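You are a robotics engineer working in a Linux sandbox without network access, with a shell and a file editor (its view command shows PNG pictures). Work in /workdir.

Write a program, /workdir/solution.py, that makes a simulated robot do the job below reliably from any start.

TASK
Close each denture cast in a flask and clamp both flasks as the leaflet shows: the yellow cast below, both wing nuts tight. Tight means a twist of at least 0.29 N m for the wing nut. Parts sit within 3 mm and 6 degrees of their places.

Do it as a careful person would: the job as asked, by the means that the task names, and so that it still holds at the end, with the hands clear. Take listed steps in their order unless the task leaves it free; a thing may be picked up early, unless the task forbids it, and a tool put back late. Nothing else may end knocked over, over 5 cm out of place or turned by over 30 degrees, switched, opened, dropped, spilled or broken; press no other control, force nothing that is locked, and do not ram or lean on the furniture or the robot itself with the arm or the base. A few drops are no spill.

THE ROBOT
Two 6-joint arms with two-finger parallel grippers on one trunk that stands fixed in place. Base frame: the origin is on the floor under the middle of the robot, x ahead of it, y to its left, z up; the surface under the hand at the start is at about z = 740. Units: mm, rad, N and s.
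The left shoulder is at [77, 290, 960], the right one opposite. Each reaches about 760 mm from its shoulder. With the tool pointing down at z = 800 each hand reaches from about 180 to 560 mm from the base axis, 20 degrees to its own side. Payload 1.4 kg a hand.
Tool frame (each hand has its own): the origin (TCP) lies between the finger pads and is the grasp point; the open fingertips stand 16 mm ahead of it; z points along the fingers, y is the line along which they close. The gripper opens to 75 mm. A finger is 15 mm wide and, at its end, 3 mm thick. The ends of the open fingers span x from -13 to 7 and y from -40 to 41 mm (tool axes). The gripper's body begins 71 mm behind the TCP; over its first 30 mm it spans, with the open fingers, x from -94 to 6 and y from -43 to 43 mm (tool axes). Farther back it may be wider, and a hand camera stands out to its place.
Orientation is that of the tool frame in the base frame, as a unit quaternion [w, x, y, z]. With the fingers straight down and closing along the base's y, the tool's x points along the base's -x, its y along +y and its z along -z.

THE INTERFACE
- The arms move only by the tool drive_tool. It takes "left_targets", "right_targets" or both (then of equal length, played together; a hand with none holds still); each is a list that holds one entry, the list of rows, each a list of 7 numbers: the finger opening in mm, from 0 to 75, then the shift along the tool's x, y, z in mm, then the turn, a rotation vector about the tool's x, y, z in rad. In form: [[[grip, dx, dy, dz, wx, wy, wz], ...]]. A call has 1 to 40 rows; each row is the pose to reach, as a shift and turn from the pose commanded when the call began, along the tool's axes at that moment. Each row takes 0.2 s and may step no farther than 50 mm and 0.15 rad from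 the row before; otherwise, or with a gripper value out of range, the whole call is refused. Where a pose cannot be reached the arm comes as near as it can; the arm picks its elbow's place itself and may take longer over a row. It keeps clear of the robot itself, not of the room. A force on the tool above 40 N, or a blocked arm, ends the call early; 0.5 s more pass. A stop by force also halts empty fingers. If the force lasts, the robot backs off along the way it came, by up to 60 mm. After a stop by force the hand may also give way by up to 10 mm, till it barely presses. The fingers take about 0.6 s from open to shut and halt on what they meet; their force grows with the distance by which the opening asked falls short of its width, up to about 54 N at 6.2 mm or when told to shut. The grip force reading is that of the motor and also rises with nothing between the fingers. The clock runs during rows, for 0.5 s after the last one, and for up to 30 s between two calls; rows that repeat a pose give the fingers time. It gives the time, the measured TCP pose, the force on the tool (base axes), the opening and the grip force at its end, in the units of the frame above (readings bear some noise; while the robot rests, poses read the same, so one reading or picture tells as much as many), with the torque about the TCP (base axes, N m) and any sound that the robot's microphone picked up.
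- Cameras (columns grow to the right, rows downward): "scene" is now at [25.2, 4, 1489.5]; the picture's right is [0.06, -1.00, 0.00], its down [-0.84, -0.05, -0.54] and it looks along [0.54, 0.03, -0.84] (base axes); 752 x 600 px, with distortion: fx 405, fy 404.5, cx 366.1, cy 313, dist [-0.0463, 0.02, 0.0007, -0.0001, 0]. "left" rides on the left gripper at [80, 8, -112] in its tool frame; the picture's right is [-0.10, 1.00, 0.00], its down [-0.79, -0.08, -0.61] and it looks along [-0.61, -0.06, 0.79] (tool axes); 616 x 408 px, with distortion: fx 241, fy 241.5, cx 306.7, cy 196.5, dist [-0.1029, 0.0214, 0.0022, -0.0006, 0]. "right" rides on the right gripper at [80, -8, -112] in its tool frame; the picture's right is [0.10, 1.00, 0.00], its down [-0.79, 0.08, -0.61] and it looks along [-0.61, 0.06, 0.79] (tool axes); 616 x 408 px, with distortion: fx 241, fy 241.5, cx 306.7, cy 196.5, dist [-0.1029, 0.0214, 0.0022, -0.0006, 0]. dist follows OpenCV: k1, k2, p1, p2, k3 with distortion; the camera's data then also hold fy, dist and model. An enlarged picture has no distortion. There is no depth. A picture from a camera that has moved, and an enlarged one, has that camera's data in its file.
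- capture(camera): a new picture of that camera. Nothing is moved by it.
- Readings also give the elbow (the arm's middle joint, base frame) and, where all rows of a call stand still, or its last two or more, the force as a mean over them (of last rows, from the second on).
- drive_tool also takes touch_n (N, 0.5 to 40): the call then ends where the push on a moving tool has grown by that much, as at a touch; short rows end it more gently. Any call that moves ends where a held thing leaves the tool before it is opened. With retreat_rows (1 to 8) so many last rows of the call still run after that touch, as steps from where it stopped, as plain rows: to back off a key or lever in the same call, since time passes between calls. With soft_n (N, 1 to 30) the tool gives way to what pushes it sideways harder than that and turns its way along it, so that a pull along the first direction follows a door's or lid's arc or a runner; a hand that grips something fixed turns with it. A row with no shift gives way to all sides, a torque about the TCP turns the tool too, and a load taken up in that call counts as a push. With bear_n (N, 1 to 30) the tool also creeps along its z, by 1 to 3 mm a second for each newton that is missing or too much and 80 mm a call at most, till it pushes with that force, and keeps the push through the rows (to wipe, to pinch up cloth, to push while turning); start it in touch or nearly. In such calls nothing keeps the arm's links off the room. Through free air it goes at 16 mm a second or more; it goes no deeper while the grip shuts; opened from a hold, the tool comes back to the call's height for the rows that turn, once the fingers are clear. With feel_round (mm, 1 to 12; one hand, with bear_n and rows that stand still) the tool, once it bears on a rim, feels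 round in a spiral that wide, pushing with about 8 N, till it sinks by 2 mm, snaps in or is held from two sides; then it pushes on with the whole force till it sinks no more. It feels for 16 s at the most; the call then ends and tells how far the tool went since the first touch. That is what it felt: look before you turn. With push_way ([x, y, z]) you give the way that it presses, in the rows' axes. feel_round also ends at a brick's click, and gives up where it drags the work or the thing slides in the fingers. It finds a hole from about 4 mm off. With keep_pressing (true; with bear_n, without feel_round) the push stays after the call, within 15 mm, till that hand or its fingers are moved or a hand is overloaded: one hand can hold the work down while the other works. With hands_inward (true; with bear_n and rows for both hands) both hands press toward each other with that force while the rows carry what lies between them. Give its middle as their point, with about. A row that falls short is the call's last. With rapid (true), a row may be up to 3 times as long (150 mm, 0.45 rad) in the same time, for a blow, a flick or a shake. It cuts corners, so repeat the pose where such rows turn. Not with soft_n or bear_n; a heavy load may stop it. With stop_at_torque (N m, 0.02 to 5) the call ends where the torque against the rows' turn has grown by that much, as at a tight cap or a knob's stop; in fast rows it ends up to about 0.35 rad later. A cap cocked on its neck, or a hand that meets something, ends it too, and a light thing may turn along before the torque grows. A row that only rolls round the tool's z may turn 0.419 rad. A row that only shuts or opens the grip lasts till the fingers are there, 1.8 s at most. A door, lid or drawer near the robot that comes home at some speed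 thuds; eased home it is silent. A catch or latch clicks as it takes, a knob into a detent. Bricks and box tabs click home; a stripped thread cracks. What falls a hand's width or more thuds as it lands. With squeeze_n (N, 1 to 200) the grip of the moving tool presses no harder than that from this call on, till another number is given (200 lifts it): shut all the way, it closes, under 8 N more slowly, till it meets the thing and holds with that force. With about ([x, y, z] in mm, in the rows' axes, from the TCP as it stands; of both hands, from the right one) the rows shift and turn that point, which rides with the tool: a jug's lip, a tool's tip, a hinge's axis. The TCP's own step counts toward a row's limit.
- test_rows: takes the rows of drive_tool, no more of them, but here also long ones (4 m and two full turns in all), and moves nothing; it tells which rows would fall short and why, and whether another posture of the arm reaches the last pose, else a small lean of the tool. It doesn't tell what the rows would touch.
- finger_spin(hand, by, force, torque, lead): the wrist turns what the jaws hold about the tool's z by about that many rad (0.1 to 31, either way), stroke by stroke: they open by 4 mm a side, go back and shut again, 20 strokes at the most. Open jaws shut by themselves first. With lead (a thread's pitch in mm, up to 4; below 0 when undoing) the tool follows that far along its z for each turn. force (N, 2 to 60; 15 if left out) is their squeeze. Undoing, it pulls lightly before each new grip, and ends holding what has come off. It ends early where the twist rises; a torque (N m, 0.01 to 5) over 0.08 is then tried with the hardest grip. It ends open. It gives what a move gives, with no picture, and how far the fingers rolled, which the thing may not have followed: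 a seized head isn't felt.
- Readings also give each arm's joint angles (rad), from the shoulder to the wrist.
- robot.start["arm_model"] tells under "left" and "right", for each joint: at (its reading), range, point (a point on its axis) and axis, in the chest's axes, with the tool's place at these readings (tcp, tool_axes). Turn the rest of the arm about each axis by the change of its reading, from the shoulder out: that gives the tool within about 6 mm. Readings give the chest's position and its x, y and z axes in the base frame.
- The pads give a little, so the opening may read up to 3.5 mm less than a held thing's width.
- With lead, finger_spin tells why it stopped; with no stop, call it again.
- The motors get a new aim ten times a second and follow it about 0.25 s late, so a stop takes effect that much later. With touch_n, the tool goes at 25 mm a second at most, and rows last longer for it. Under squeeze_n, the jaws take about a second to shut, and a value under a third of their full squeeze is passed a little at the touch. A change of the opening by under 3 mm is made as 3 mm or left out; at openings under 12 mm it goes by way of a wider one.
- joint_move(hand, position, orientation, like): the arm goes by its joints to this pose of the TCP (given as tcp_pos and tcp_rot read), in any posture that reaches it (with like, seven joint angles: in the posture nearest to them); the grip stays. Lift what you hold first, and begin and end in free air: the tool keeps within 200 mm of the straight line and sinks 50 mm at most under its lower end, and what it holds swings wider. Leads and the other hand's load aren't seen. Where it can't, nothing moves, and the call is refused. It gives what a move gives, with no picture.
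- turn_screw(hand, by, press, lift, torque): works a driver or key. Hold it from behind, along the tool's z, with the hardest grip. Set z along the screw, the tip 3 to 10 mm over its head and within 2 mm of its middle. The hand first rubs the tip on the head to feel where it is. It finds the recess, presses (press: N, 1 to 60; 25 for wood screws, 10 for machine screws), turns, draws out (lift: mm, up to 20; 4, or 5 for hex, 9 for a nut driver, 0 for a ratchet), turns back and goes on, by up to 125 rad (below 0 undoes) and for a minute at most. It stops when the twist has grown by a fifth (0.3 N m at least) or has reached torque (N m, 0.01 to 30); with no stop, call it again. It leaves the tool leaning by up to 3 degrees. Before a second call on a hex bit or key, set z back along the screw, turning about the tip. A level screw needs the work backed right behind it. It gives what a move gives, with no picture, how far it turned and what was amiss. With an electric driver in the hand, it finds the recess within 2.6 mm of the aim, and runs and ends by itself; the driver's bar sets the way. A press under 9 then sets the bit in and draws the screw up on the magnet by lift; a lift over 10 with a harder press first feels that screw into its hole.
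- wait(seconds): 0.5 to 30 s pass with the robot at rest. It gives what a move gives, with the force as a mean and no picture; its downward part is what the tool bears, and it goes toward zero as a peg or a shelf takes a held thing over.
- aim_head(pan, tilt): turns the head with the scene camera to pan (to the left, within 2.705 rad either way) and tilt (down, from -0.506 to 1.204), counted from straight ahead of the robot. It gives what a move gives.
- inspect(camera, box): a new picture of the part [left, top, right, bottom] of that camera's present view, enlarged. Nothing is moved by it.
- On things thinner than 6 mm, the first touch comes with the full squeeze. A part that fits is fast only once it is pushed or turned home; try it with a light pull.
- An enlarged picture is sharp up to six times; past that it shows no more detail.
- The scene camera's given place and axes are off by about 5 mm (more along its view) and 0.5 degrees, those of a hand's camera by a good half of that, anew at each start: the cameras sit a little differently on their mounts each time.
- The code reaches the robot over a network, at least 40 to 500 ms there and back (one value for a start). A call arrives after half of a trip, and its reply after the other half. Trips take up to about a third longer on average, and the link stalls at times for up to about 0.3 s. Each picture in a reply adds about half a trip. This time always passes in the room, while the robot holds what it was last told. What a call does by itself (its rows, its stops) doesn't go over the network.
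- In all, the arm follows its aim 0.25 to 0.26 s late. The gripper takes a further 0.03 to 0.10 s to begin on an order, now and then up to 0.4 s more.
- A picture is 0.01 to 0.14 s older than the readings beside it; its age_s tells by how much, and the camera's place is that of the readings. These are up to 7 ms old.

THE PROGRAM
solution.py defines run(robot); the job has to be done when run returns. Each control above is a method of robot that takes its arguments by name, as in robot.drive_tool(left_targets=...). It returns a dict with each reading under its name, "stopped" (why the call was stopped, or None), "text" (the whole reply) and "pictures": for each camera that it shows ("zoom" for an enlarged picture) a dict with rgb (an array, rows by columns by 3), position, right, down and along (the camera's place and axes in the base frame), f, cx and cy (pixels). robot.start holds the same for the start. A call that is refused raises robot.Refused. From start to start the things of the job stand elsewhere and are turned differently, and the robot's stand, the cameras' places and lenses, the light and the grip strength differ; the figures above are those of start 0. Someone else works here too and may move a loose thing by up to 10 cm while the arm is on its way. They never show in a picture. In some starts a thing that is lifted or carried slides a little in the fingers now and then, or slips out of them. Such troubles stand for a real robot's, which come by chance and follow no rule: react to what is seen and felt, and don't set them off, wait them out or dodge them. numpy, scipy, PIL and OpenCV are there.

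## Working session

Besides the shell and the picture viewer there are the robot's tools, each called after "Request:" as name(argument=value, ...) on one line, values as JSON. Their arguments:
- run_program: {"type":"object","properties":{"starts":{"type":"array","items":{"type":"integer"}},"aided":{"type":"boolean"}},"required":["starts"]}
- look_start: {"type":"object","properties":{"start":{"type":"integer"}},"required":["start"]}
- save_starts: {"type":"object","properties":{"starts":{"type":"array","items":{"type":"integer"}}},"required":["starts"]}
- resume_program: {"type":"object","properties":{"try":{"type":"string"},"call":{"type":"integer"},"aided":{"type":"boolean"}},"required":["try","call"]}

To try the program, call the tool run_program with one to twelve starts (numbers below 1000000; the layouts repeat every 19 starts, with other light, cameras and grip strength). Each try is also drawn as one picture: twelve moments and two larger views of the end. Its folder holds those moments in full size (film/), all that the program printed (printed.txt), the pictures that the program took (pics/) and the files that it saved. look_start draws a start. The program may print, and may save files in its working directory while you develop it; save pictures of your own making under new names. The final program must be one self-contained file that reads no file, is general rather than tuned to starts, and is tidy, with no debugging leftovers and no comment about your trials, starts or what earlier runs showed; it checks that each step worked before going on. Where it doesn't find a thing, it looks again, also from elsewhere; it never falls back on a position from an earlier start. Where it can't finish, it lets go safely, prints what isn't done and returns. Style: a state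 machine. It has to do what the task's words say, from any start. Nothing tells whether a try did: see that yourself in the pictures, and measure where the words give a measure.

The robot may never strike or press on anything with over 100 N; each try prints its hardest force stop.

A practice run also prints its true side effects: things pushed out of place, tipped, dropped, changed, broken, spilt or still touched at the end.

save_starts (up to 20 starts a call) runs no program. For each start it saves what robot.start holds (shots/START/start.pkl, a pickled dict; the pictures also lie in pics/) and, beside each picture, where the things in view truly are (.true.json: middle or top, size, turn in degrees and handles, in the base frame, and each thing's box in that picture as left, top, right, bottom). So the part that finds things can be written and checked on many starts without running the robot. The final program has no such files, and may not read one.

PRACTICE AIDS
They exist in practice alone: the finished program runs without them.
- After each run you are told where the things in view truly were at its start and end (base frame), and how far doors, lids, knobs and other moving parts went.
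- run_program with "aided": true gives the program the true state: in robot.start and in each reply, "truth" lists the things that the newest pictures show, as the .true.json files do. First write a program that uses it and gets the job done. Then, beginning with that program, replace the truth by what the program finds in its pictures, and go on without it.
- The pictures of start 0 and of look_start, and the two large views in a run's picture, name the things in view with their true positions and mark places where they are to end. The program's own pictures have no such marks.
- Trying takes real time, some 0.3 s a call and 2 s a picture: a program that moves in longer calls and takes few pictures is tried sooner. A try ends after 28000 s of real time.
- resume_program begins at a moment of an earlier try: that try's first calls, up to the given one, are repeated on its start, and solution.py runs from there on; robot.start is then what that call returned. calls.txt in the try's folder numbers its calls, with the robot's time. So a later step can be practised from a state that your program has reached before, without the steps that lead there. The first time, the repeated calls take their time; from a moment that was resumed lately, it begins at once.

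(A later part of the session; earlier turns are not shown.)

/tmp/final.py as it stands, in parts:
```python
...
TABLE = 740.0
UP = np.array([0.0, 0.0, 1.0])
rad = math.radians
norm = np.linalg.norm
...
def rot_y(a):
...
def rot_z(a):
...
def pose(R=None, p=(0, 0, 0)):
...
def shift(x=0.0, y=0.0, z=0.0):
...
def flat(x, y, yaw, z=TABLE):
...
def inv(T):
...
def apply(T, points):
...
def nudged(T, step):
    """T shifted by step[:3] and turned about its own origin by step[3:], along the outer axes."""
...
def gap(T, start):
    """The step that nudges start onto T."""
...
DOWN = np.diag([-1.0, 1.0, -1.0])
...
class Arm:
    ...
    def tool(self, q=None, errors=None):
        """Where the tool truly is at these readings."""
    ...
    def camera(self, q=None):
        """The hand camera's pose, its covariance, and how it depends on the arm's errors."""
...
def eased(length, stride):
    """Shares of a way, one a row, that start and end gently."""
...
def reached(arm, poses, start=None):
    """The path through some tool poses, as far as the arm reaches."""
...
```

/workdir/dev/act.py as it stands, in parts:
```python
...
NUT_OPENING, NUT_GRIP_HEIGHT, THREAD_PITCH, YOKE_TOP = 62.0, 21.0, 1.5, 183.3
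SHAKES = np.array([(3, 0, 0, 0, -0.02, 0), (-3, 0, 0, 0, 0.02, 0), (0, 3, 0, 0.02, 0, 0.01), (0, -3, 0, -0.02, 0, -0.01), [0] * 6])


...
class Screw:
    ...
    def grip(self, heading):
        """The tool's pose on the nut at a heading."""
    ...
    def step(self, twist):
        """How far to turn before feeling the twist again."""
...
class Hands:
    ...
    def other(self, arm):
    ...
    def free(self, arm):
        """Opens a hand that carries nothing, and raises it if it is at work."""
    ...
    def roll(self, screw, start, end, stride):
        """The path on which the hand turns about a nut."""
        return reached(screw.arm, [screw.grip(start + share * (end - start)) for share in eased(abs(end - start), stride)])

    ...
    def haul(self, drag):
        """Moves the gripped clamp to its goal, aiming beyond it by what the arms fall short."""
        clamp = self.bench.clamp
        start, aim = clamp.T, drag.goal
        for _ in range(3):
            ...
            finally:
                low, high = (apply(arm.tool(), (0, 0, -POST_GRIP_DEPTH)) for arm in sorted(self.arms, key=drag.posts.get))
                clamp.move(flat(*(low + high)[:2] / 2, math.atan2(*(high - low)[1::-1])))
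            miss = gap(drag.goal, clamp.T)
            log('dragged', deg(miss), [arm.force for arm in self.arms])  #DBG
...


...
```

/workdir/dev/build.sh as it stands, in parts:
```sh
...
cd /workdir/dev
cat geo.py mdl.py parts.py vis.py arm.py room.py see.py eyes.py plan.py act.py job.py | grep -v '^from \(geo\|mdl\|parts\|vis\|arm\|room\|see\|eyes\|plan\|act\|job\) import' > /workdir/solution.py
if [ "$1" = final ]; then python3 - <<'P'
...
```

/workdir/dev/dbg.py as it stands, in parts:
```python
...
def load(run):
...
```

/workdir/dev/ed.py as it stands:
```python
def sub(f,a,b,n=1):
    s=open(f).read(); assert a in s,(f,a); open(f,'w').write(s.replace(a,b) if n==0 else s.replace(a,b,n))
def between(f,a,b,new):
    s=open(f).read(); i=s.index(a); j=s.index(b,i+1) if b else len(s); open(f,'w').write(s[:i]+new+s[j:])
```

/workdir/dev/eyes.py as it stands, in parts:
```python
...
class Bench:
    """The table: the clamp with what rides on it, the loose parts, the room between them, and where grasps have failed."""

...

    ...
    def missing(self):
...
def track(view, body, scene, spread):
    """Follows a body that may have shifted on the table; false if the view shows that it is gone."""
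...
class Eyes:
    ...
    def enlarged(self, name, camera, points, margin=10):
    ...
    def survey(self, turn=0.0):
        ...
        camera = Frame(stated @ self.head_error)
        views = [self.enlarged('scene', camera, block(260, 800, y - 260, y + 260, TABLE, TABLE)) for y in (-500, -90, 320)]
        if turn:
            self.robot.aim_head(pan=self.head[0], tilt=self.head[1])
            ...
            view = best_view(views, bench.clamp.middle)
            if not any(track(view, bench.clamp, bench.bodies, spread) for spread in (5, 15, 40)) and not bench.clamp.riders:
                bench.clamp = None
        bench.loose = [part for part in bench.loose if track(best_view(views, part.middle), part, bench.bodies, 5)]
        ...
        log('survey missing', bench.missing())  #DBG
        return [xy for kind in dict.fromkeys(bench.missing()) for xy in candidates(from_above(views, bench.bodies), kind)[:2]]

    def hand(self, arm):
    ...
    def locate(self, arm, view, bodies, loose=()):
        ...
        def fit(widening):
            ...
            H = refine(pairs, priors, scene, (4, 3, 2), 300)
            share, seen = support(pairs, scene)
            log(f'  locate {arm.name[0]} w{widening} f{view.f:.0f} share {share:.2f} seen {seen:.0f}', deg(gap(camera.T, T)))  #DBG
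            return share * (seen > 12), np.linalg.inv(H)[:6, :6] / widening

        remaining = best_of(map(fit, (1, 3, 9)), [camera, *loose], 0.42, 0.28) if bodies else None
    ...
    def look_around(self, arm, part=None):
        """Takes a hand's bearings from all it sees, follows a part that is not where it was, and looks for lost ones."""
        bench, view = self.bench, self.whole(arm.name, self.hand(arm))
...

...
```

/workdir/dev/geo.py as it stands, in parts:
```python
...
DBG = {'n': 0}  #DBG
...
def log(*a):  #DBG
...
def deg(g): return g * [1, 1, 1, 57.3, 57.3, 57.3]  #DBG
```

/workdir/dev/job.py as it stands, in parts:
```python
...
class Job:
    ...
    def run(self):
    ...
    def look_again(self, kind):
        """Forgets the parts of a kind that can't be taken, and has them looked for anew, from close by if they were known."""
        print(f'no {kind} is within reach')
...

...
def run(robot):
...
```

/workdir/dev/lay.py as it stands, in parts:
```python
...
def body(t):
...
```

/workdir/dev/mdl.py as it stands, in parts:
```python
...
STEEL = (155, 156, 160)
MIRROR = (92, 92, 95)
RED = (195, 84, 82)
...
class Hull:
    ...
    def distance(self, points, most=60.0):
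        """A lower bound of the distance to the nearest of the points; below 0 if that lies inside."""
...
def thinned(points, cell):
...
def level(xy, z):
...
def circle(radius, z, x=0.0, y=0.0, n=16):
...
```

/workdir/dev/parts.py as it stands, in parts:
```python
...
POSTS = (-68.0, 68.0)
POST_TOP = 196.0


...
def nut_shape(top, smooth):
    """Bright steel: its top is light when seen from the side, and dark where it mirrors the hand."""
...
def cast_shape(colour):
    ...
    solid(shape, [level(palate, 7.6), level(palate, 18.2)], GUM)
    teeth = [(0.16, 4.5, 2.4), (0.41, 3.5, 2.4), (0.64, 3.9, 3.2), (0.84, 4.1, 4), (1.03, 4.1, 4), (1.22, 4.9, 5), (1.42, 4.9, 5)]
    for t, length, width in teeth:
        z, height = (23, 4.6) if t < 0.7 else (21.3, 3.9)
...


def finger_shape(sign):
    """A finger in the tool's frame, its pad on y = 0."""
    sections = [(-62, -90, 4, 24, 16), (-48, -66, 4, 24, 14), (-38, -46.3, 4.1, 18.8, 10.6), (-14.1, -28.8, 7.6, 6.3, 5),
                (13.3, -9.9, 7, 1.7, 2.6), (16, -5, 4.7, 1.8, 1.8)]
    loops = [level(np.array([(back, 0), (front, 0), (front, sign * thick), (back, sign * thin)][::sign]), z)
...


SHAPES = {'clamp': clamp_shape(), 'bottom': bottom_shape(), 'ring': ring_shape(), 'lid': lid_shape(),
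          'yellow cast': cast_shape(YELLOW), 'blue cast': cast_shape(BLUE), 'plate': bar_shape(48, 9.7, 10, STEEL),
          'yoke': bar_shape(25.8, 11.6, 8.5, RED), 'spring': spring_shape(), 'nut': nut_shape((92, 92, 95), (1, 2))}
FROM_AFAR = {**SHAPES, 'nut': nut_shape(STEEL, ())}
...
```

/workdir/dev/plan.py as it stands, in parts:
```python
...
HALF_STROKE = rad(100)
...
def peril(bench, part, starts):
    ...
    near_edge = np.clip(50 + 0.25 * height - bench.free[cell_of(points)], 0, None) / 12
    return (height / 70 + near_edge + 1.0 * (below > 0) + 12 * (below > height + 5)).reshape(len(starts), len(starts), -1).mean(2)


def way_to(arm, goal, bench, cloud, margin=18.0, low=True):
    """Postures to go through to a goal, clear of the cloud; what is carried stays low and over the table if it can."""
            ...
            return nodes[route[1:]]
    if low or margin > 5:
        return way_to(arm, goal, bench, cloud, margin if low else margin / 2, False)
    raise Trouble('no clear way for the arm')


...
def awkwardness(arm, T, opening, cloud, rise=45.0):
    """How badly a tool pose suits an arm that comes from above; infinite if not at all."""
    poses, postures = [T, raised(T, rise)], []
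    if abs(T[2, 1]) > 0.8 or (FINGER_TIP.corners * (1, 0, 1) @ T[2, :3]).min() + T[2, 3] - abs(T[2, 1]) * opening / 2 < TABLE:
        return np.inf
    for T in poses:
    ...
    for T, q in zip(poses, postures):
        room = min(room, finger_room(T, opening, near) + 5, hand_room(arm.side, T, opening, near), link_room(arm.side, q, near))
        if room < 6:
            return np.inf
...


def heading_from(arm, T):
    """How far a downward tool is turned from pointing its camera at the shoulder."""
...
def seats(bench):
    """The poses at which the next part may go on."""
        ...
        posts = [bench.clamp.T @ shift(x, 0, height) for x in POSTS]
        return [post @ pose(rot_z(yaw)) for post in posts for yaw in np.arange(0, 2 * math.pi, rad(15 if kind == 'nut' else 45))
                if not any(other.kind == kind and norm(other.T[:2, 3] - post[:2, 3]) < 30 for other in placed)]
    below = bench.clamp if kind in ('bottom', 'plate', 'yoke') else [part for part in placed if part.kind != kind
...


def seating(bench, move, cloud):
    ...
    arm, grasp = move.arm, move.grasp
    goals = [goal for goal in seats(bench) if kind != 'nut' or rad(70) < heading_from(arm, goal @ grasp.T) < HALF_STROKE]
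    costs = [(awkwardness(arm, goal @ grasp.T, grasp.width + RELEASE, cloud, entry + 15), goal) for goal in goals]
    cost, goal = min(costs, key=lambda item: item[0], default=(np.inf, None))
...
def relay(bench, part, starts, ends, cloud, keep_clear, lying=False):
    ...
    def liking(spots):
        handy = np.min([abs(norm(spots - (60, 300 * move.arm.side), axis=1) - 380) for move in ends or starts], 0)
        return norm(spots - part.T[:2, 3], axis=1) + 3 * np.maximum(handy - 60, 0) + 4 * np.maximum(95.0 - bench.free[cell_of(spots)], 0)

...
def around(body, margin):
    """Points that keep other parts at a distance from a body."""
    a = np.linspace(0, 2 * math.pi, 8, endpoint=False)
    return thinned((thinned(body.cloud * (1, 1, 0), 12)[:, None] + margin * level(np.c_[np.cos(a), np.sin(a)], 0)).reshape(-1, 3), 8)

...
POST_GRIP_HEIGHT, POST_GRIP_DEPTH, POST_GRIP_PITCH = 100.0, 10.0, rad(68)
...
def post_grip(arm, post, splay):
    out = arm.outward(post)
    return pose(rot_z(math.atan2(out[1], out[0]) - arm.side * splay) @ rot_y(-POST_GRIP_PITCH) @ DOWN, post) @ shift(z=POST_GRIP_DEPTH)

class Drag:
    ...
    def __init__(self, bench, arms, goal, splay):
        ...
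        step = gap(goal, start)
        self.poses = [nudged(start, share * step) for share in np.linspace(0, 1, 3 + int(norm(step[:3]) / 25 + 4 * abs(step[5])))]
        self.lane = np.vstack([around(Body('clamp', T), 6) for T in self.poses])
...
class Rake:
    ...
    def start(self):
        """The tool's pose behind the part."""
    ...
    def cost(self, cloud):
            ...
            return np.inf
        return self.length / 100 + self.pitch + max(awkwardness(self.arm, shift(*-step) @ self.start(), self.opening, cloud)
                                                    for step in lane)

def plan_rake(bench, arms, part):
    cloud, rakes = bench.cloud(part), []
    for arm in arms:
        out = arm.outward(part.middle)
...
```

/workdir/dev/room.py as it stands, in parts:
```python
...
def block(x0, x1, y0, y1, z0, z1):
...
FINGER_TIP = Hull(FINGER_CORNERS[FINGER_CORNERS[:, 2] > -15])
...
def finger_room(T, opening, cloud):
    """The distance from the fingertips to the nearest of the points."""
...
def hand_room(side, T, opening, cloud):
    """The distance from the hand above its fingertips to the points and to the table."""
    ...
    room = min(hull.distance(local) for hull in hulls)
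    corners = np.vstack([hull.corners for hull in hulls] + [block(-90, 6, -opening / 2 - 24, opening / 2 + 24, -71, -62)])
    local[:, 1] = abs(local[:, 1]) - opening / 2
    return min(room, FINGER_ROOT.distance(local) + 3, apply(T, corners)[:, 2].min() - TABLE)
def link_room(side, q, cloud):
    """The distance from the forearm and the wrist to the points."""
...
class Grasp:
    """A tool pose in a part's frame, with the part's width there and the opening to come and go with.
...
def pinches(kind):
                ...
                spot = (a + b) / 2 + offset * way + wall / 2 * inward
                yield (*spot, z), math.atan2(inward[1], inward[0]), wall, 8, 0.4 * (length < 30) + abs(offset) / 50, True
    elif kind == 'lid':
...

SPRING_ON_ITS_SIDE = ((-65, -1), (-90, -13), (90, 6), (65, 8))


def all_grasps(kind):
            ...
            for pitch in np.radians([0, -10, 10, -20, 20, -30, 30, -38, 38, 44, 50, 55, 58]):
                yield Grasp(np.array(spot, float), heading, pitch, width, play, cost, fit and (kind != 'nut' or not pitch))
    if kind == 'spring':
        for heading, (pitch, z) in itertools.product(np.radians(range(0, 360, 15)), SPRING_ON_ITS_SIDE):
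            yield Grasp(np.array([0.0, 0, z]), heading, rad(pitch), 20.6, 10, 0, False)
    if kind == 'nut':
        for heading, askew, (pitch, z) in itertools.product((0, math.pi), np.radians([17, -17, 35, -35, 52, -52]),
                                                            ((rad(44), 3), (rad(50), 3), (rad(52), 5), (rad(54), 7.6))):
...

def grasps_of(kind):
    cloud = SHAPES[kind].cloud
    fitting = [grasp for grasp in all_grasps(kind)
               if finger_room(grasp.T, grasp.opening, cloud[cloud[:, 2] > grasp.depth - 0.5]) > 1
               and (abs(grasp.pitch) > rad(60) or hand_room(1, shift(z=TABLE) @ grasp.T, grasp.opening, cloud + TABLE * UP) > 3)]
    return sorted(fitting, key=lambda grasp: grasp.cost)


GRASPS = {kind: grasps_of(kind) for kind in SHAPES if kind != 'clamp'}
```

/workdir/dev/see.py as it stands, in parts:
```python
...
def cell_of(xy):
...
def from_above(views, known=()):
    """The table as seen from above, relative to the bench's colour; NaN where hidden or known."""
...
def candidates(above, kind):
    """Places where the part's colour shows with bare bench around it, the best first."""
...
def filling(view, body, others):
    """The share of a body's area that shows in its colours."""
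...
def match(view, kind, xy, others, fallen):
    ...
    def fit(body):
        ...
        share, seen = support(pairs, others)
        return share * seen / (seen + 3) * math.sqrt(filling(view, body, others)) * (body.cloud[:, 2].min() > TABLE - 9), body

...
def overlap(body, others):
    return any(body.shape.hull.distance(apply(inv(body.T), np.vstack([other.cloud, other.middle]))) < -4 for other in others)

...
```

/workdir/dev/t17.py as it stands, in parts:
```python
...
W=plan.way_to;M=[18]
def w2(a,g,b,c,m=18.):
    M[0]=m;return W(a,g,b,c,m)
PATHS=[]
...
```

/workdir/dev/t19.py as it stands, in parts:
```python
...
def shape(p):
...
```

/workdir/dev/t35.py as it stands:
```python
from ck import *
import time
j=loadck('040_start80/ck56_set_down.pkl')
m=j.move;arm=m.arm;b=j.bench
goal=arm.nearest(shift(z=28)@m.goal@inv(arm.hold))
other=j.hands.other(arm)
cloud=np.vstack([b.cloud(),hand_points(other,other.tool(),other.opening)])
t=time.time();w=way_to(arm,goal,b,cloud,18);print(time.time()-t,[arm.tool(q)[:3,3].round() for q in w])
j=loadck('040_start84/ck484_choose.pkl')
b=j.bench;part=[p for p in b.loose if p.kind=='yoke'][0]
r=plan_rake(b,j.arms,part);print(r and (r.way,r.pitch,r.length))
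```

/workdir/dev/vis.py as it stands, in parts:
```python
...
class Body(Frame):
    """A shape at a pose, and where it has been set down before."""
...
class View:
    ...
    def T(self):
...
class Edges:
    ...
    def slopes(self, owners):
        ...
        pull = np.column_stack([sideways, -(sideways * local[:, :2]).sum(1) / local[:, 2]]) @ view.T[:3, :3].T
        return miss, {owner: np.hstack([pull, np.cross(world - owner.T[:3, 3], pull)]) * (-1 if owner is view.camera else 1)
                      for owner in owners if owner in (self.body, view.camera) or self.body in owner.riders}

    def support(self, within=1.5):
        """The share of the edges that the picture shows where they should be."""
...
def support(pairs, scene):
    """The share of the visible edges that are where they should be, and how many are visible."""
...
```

```bash
cd /workdir/dev; python3 - <<'E'
from ed import *
sub('parts.py',"POST_TOP = 196.0\n","")
sub('parts.py',"nut_shape((92, 92, 95), (1, 2))","nut_shape(DULL_STEEL, (1, 2))")
sub('mdl.py',"MIRROR = (92, 92, 95)","DULL_STEEL = (92, 92, 95)")
sub('parts.py',"(0.84, 4.1, 4), (1.03, 4.1, 4), (1.22","(0.84, 4.1, 4), (1.03, 4.1, 4),\n             (1.22")
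sub('parts.py',"""(-38, -46.3, 4.1, 18.8, 10.6), (-14.1, -28.8, 7.6, 6.3, 5),
                (13.3,""","""(-38, -46.3, 4.1, 18.8, 10.6),
                (-14.1, -28.8, 7.6, 6.3, 5), (13.3,""")
sub('vis.py',"""        return miss, {owner: np.hstack([pull, np.cross(world - owner.T[:3, 3], pull)]) * (-1 if owner is view.camera else 1)
                      for owner in owners if owner in (self.body, view.camera) or self.body in owner.riders}""",
"""        pulls = {owner: -pull if owner is view.camera else pull
                 for owner in owners if owner in (self.body, view.camera) or self.body in owner.riders}
        return miss, {owner: np.hstack([pull, np.cross(world - owner.T[:3, 3], pull)]) for owner, pull in pulls.items()}""")
sub('room.py',"""    corners = np.vstack([hull.corners for hull in hulls] + [block(-90, 6, -opening / 2 - 24, opening / 2 + 24, -71, -62)])
""","""    roots = block(-90, 6, -opening / 2 - 24, opening / 2 + 24, -71, -62)
    corners = np.vstack([hull.corners for hull in hulls] + [roots])
""")
sub('room.py',"""                yield (*spot, z), math.atan2(inward[1], inward[0]), wall, 8, 0.4 * (length < 30) + abs(offset) / 50, True""",
"""                cost = 0.4 * (length < 30) + abs(offset) / 50
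                yield (*spot, z), math.atan2(inward[1], inward[0]), wall, 8, cost, True""")
sub('room.py',"""                yield Grasp(np.array(spot, float), heading, pitch, width, play, cost, fit and (kind != 'nut' or not pitch))""",
"""                yield Grasp(spot, heading, pitch, width, play, cost, fit and (kind != 'nut' or not pitch))""")
sub('room.py',"Grasp(np.array([0.0, 0, z]), heading, rad(pitch)","Grasp((0, 0, z), heading, rad(pitch)")
between('room.py',"        for heading, askew, (pitch, z) in itertools.product((0, math.pi)","\n\ndef grasps_of",'''        askews = np.radians([17, -17, 35, -35, 52, -52])
        for heading, askew, (pitch, z) in itertools.product((0, math.pi), askews, NUT_FROM_AFAR):
            turn = askew - np.clip(askew, -rad(18), rad(18))
            play, cost = 10 + 15 * abs(turn), 1.5 + 2 * abs(turn)
            yield Grasp((0, 0, z), heading + askew, rad(pitch), 20, play, cost, False, turn)
''')
sub('room.py',"SPRING_ON_ITS_SIDE = ((-65, -1), (-90, -13), (90, 6), (65, 8))\n","""# Further grasps, each as the fingers' pitch in degrees and the height of their tips.
SPRING_ON_ITS_SIDE = ((-65, -1), (-90, -13), (90, 6), (65, 8))
NUT_AT_ARMS_LENGTH = ((44, 3), (50, 3), (52, 5), (54, 7.6))
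""")
sub('room.py',"NUT_FROM_AFAR","NUT_AT_ARMS_LENGTH")
between('room.py',"def grasps_of(kind):","\n\nGRASPS",'''def grasps_of(kind):
    cloud = SHAPES[kind].cloud

    def fits(grasp):
        fingers = finger_room(grasp.T, grasp.opening, cloud[cloud[:, 2] > grasp.depth - 0.5])
        hand = hand_room(1, shift(z=TABLE) @ grasp.T, grasp.opening, cloud + TABLE * UP)
        return fingers > 1 and (hand > 3 or abs(grasp.pitch) > rad(60))

    return sorted(filter(fits, all_grasps(kind)), key=lambda grasp: grasp.cost)
''')
sub('see.py',"""        return share * seen / (seen + 3) * math.sqrt(filling(view, body, others)) * (body.cloud[:, 2].min() > TABLE - 9), body""",
"""        above_table = body.cloud[:, 2].min() > TABLE - 9
        return above_table * share * seen / (seen + 3) * math.sqrt(filling(view, body, others)), body""")
sub('see.py',"""    return any(body.shape.hull.distance(apply(inv(body.T), np.vstack([other.cloud, other.middle]))) < -4 for other in others)""",
"""    clouds = (np.vstack([other.cloud, other.middle]) for other in others)
    return any(body.shape.hull.distance(apply(inv(body.T), cloud)) < -4 for cloud in clouds)""")
sub('eyes.py','''"""The table: the clamp with what rides on it, the loose parts, the room between them, and where grasps have failed."""''','''"""The table: the clamp with what rides on it, the loose parts, the room between them, and failed grasps."""''')
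sub('eyes.py',"""        views = [self.enlarged('scene', camera, block(260, 800, y - 260, y + 260, TABLE, TABLE)) for y in (-500, -90, 320)]
""","""        areas = [block(260, 800, y - 260, y + 260, TABLE, TABLE) for y in (-500, -90, 320)]
        views = [self.enlarged('scene', camera, area) for area in areas]
""")
sub('eyes.py',"""            if not any(track(view, bench.clamp, bench.bodies, spread) for spread in (5, 15, 40)) and not bench.clamp.riders:
""","""            found = any(track(view, bench.clamp, bench.bodies, spread) for spread in (5, 15, 40))
            if not (found or bench.clamp.riders):
""")
sub('eyes.py',"""        return [xy for kind in dict.fromkeys(bench.missing()) for xy in candidates(from_above(views, bench.bodies), kind)[:2]]""",
"""        return [xy for kind in dict.fromkeys(bench.missing())
                for xy in candidates(from_above(views, bench.bodies), kind)[:2]]""")
sub('eyes.py','''"""Takes a hand's bearings from all it sees, follows a part that is not where it was, and looks for lost ones."""''','''"""Takes a hand's bearings from all it sees, follows a part that has shifted, and looks for lost ones."""''')
sub('plan.py',"""    return (height / 70 + near_edge + 1.0 * (below > 0) + 12 * (below > height + 5)).reshape(len(starts), len(starts), -1).mean(2)""",
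"""    risk = height / 70 + near_edge + 1.0 * (below > 0) + 12 * (below > height + 5)
    return risk.reshape(len(starts), len(starts), -1).mean(2)""")
sub('plan.py',"""    if abs(T[2, 1]) > 0.8 or (FINGER_TIP.corners * (1, 0, 1) @ T[2, :3]).min() + T[2, 3] - abs(T[2, 1]) * opening / 2 < TABLE:
""","""    lowest = (FINGER_TIP.corners * (1, 0, 1) @ T[2, :3]).min() + T[2, 3] - abs(T[2, 1]) * opening / 2
    if abs(T[2, 1]) > 0.8 or lowest < TABLE:
""")
sub('plan.py',"""hand_room(arm.side, T, opening, near), link_room(arm.side, q, near))""","""hand_room(arm.side, T, opening, near),
                   link_room(arm.side, q, near))""")
sub('plan.py',"""        return [post @ pose(rot_z(yaw)) for post in posts for yaw in np.arange(0, 2 * math.pi, rad(15 if kind == 'nut' else 45))
""","""        yaws = np.arange(0, 2 * math.pi, rad(15 if kind == 'nut' else 45))
        return [post @ pose(rot_z(yaw)) for post in posts for yaw in yaws
""")
sub('plan.py',"""    goals = [goal for goal in seats(bench) if kind != 'nut' or rad(70) < heading_from(arm, goal @ grasp.T) < HALF_STROKE]""",
"""    goals = [goal for goal in seats(bench)
             if kind != 'nut' or rad(70) < heading_from(arm, goal @ grasp.T) < HALF_STROKE]""")
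sub('plan.py',"""        return norm(spots - part.T[:2, 3], axis=1) + 3 * np.maximum(handy - 60, 0) + 4 * np.maximum(95.0 - bench.free[cell_of(spots)], 0)""",
"""        near_edge = np.maximum(95.0 - bench.free[cell_of(spots)], 0)
        return norm(spots - part.T[:2, 3], axis=1) + 3 * np.maximum(handy - 60, 0) + 4 * near_edge""")
sub('plan.py',"""    a = np.linspace(0, 2 * math.pi, 8, endpoint=False)
    return thinned((thinned(body.cloud * (1, 1, 0), 12)[:, None] + margin * level(np.c_[np.cos(a), np.sin(a)], 0)).reshape(-1, 3), 8)""",
"""    return thinned((thinned(body.cloud * (1, 1, 0), 12)[:, None] + circle(margin, 0, n=8)).reshape(-1, 3), 8)""")
sub('plan.py',"""    return pose(rot_z(math.atan2(out[1], out[0]) - arm.side * splay) @ rot_y(-POST_GRIP_PITCH) @ DOWN, post) @ shift(z=POST_GRIP_DEPTH)""",
"""    heading = math.atan2(out[1], out[0]) - arm.side * splay
    return pose(rot_z(heading) @ rot_y(-POST_GRIP_PITCH) @ DOWN, post) @ shift(z=POST_GRIP_DEPTH)""")
sub('plan.py',"""        self.poses = [nudged(start, share * step) for share in np.linspace(0, 1, 3 + int(norm(step[:3]) / 25 + 4 * abs(step[5])))]""",
"""        shares = np.linspace(0, 1, 3 + int(norm(step[:3]) / 25 + 4 * abs(step[5])))
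        self.poses = [nudged(start, share * step) for share in shares]""")
between('plan.py',"        return self.length / 100 + self.pitch + max(","\n\ndef plan_rake",'''        worst = max(awkwardness(self.arm, shift(*-step) @ self.start(), self.opening, cloud) for step in lane)
        return self.length / 100 + self.pitch + worst
''')
sub('act.py',"""SHAKES = np.array([(3, 0, 0, 0, -0.02, 0), (-3, 0, 0, 0, 0.02, 0), (0, 3, 0, 0.02, 0, 0.01), (0, -3, 0, -0.02, 0, -0.01), [0] * 6])""",
"""SHAKES = np.array([(3, 0, 0, 0, -0.02, 0), (-3, 0, 0, 0, 0.02, 0), (0, 3, 0, 0.02, 0, 0.01),
                   (0, -3, 0, -0.02, 0, -0.01), (0, 0, 0, 0, 0, 0)])""")
sub('act.py',"""        return reached(screw.arm, [screw.grip(start + share * (end - start)) for share in eased(abs(end - start), stride)])""",
"""        headings = start + eased(abs(end - start), stride) * (end - start)
        return reached(screw.arm, map(screw.grip, headings))""")
sub('act.py',"""                low, high = (apply(arm.tool(), (0, 0, -POST_GRIP_DEPTH)) for arm in sorted(self.arms, key=drag.posts.get))
""","""                low, high = (apply(arm.tool(), (0, 0, -POST_GRIP_DEPTH))
                             for arm in sorted(self.arms, key=drag.posts.get))
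""")
sub('job.py','''"""Forgets the parts of a kind that can't be taken, and has them looked for anew, from close by if they were known."""''','''"""Forgets the parts of a kind that can't be taken, and has them looked for anew."""''')
sub('eyes.py',"""            share, seen = support(pairs, scene)
            log(f'  {"held" if part in view.camera.riders else "judge"} s{spread} share {share:.2f} seen {seen:.0f}', deg(gap(part.T, before)))  #DBG
            return share, True
""","""            share, seen = support(pairs, scene); log(f'  {"held" if part in view.camera.riders else "judge"} s{spread} share {share:.2f} seen {seen:.0f}', deg(gap(part.T, before)))  #DBG
            return support(pairs, scene)[0], True
""")
E
for f in geo mdl parts vis arm room see eyes plan act job; do awk -v f=$f 'length>120 && !/#DBG/ {print f":"FNR":"$0}' $f.py; done
python3 - <<'E'
import sys,importlib,subprocess,pickle
code='''
from job import *
import pickle,sys
pickle.dump(({k:[(g.T,g.cost,g.opening,g.fit_to_place,g.closed) for g in v] for k,v in GRASPS.items()}, around(Body("clamp",flat(300,0,1)),45)),open(sys.argv[1],"wb"))'''
subprocess.run([sys.executable,'-c',code,'/tmp/a.pkl'],cwd='/workdir/dev');subprocess.run([sys.executable,'-c',code,'/tmp/b.pkl'],cwd='/workdir/dev/bak5')
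import numpy as np
(a,x),(b,y)=[pickle.load(open(f'/tmp/{n}.pkl','rb')) for n in 'ab']
print({k:(len(a[k]),len(b[k]),all(np.allclose(p[i],q[i]) for p,q in zip(a[k],b[k]) for i in range(5))) for k in a}, x.shape,y.shape)
E
python3 t35.py; python3 t17.py 0 4 2>&1 | tail -5 | cut -c1-400
```

```text
{'bottom': (270, 270, True), 'ring': (235, 235, True), 'lid': (51, 51, True), 'yellow cast': (50, 50, True), 'blue cast': (50, 50, True), 'plate': (152, 152, True), 'yoke': (152, 152, True), 'spring': (696, 696, True), 'nut': (142, 142, True)} (635, 3) (635, 3)
6.706380367279053 [array([ 482.0, -135.0, 1010.0]), array([ 450.0, -290.0,  795.0])]
(array([ 1.0, -0.3, -0.0]), np.float64(0.7853981633974483), np.float64(128.4485185534943))
    M[0]=m;return W(a,g,b,c,m)
                  ~^^^^^^^^^^^
  File "/workdir/dev/plan.py", line 90, in way_to
    return way_to(arm, goal, bench, cloud, margin if low else margin / 2, False)
TypeError: w2() takes from 4 to 5 positional arguments but 6 were given
```

```bash
cd /workdir/dev; python3 - <<'E'
from ed import *
sub('plan.py',"""    if low or margin > 5:
        return way_to(arm, goal, bench, cloud, margin if low else margin / 2, False)""","""    if low and before[1] >= 0:
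        return way_to(arm, goal, bench, cloud, margin, low=False)
    if margin > 5:
        return way_to(arm, goal, bench, cloud, margin / 2)""")
sub('t17.py',"def w2(a,g,b,c,m=18.):\n    M[0]=m;return W(a,g,b,c,m)","def w2(a,g,b,c,m=18.,low=True):\n    M[0]=m;return W(a,g,b,c,m,low)")
E
python3 t35.py; (python3 t17.py 0 4 5 > o1.txt 2>&1 &  python3 t17.py 8 9 13 > o2.txt 2>&1; wait); cut -c1-420 o1.txt o2.txt; ./build.sh "cap=7000"
```

```text
6.9010560512542725 [array([ 482.0, -135.0, 1010.0]), array([ 450.0, -290.0,  795.0])]
(array([ 1.0, -0.3, -0.0]), np.float64(0.7853981633974483), np.float64(128.4485185534943))
0 87s pla~L2.3p0 | 345,0,-90 r367 | botR1.7p-10 yelR2.9p0 rinL1.5p0 lidR0.2p0 botL1.7p-10 bluR3.0p0 rinL2.1p10 lid~R3.8p20 lidR0.4p0 plaL3.6p10 spr~L5.5p38 sprL1.7p0 spr~L6.0p44 sprR1.7p0 yokR1.4p20 nutL1.5p0 nut~L7.5p50 nutR1.2p0
4 121s pla~R2.4p0 bot~L2.1p0 spr~R2.4p0 | 345,-20,90 r380 | bot~L3.4p0 botL1.1p0 yelR2.5p0 rinL1.3p0[pX414] lidR0.4p0 botL0.7p0 bluR3.1p10 rinL0.9p0 lid~R2.6p0 lidR0.4p0 plaR3.7p10 sprR1.6p0 sprL2.0p0 yok~R5.2p-20 yokR0.9p10 nut~L4.7p30 nutL1.2p0 nut~R6.2p44 nutR1.2p0
5 110s pla~R2.2p0 spr~L2.3p0 nut~R4.8p-20 | 345,0,90 r367 | botL1.4p0 yelR2.6p0 rinL1.2p0[pX415] lidR0.4p0 bot~L2.7p0 botL0.5p0 blu~R5.0p0 bluR2.6p0 rin~L4.7p38 rinL0.9p0 lid~R2.7p0 lidR0.4p0 plaR3.6p10 sprL1.7p0 spr~L8.6p55 sprR1.7p0 RAKEr p38 l141 a-0.00 yokR0.9p10 nutL1.2p0 nutR1.3p0
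8 94s spr~L2.1p0 pla~R2.2p0 bot~L2.2p0 | 360,0,-90 r379 | bot~L3.9p0 botL1.5p-10 yelR3.0p0 rinL1.4p-10 lidR0.4p0 bot~L3.2p0 botL0.9p0 blu~R7.5p20 bluR2.9p0 rinL1.6p10 lid~R2.9p0 lidR0.4p0 plaR3.7p10 sprL1.7p0 spr~R5.9p44 sprR1.7p0 yok~R8.8p50 yokR0.7p10 nutL1.2p0 nut~L6.7p38 nutR1.2p0
9 96s pla~R2.3p0 | 345,-20,90 r380 | botL1.2p0 yelR3.1p0 rinL2.4p-10[pX413] lidR0.2p0 botL1.1p0 bluR2.6p0 rinL1.0p0 lidR1.0p10 plaR3.6p10 sprL1.8p0 spr~L5.7p30 sprR1.7p0 yokR1.5p20 nutL1.2p0 nut~L4.6p0 nutR2.3p0
13 105s pla~R2.5p0 lid~R2.1p0 bot~L2.2p0 nut~L3.1p20 | 355,0,-90 r375 | bot~L4.1p0 botL1.8p-10 yel~R5.2p0 yelR2.9p0 rinL2.1p0 lidR0.2p0 botL3.0p-20 bluR2.9p0 rinL1.0p0 lid~R5.0p38 lidR0.4p0 plaR3.7p10 sprL1.7p0 sprL3.7p-10 yok~R4.6p38 yokR0.7p10 nutL1.2p0 nut~L7.3p50 nutR1.2p0
```

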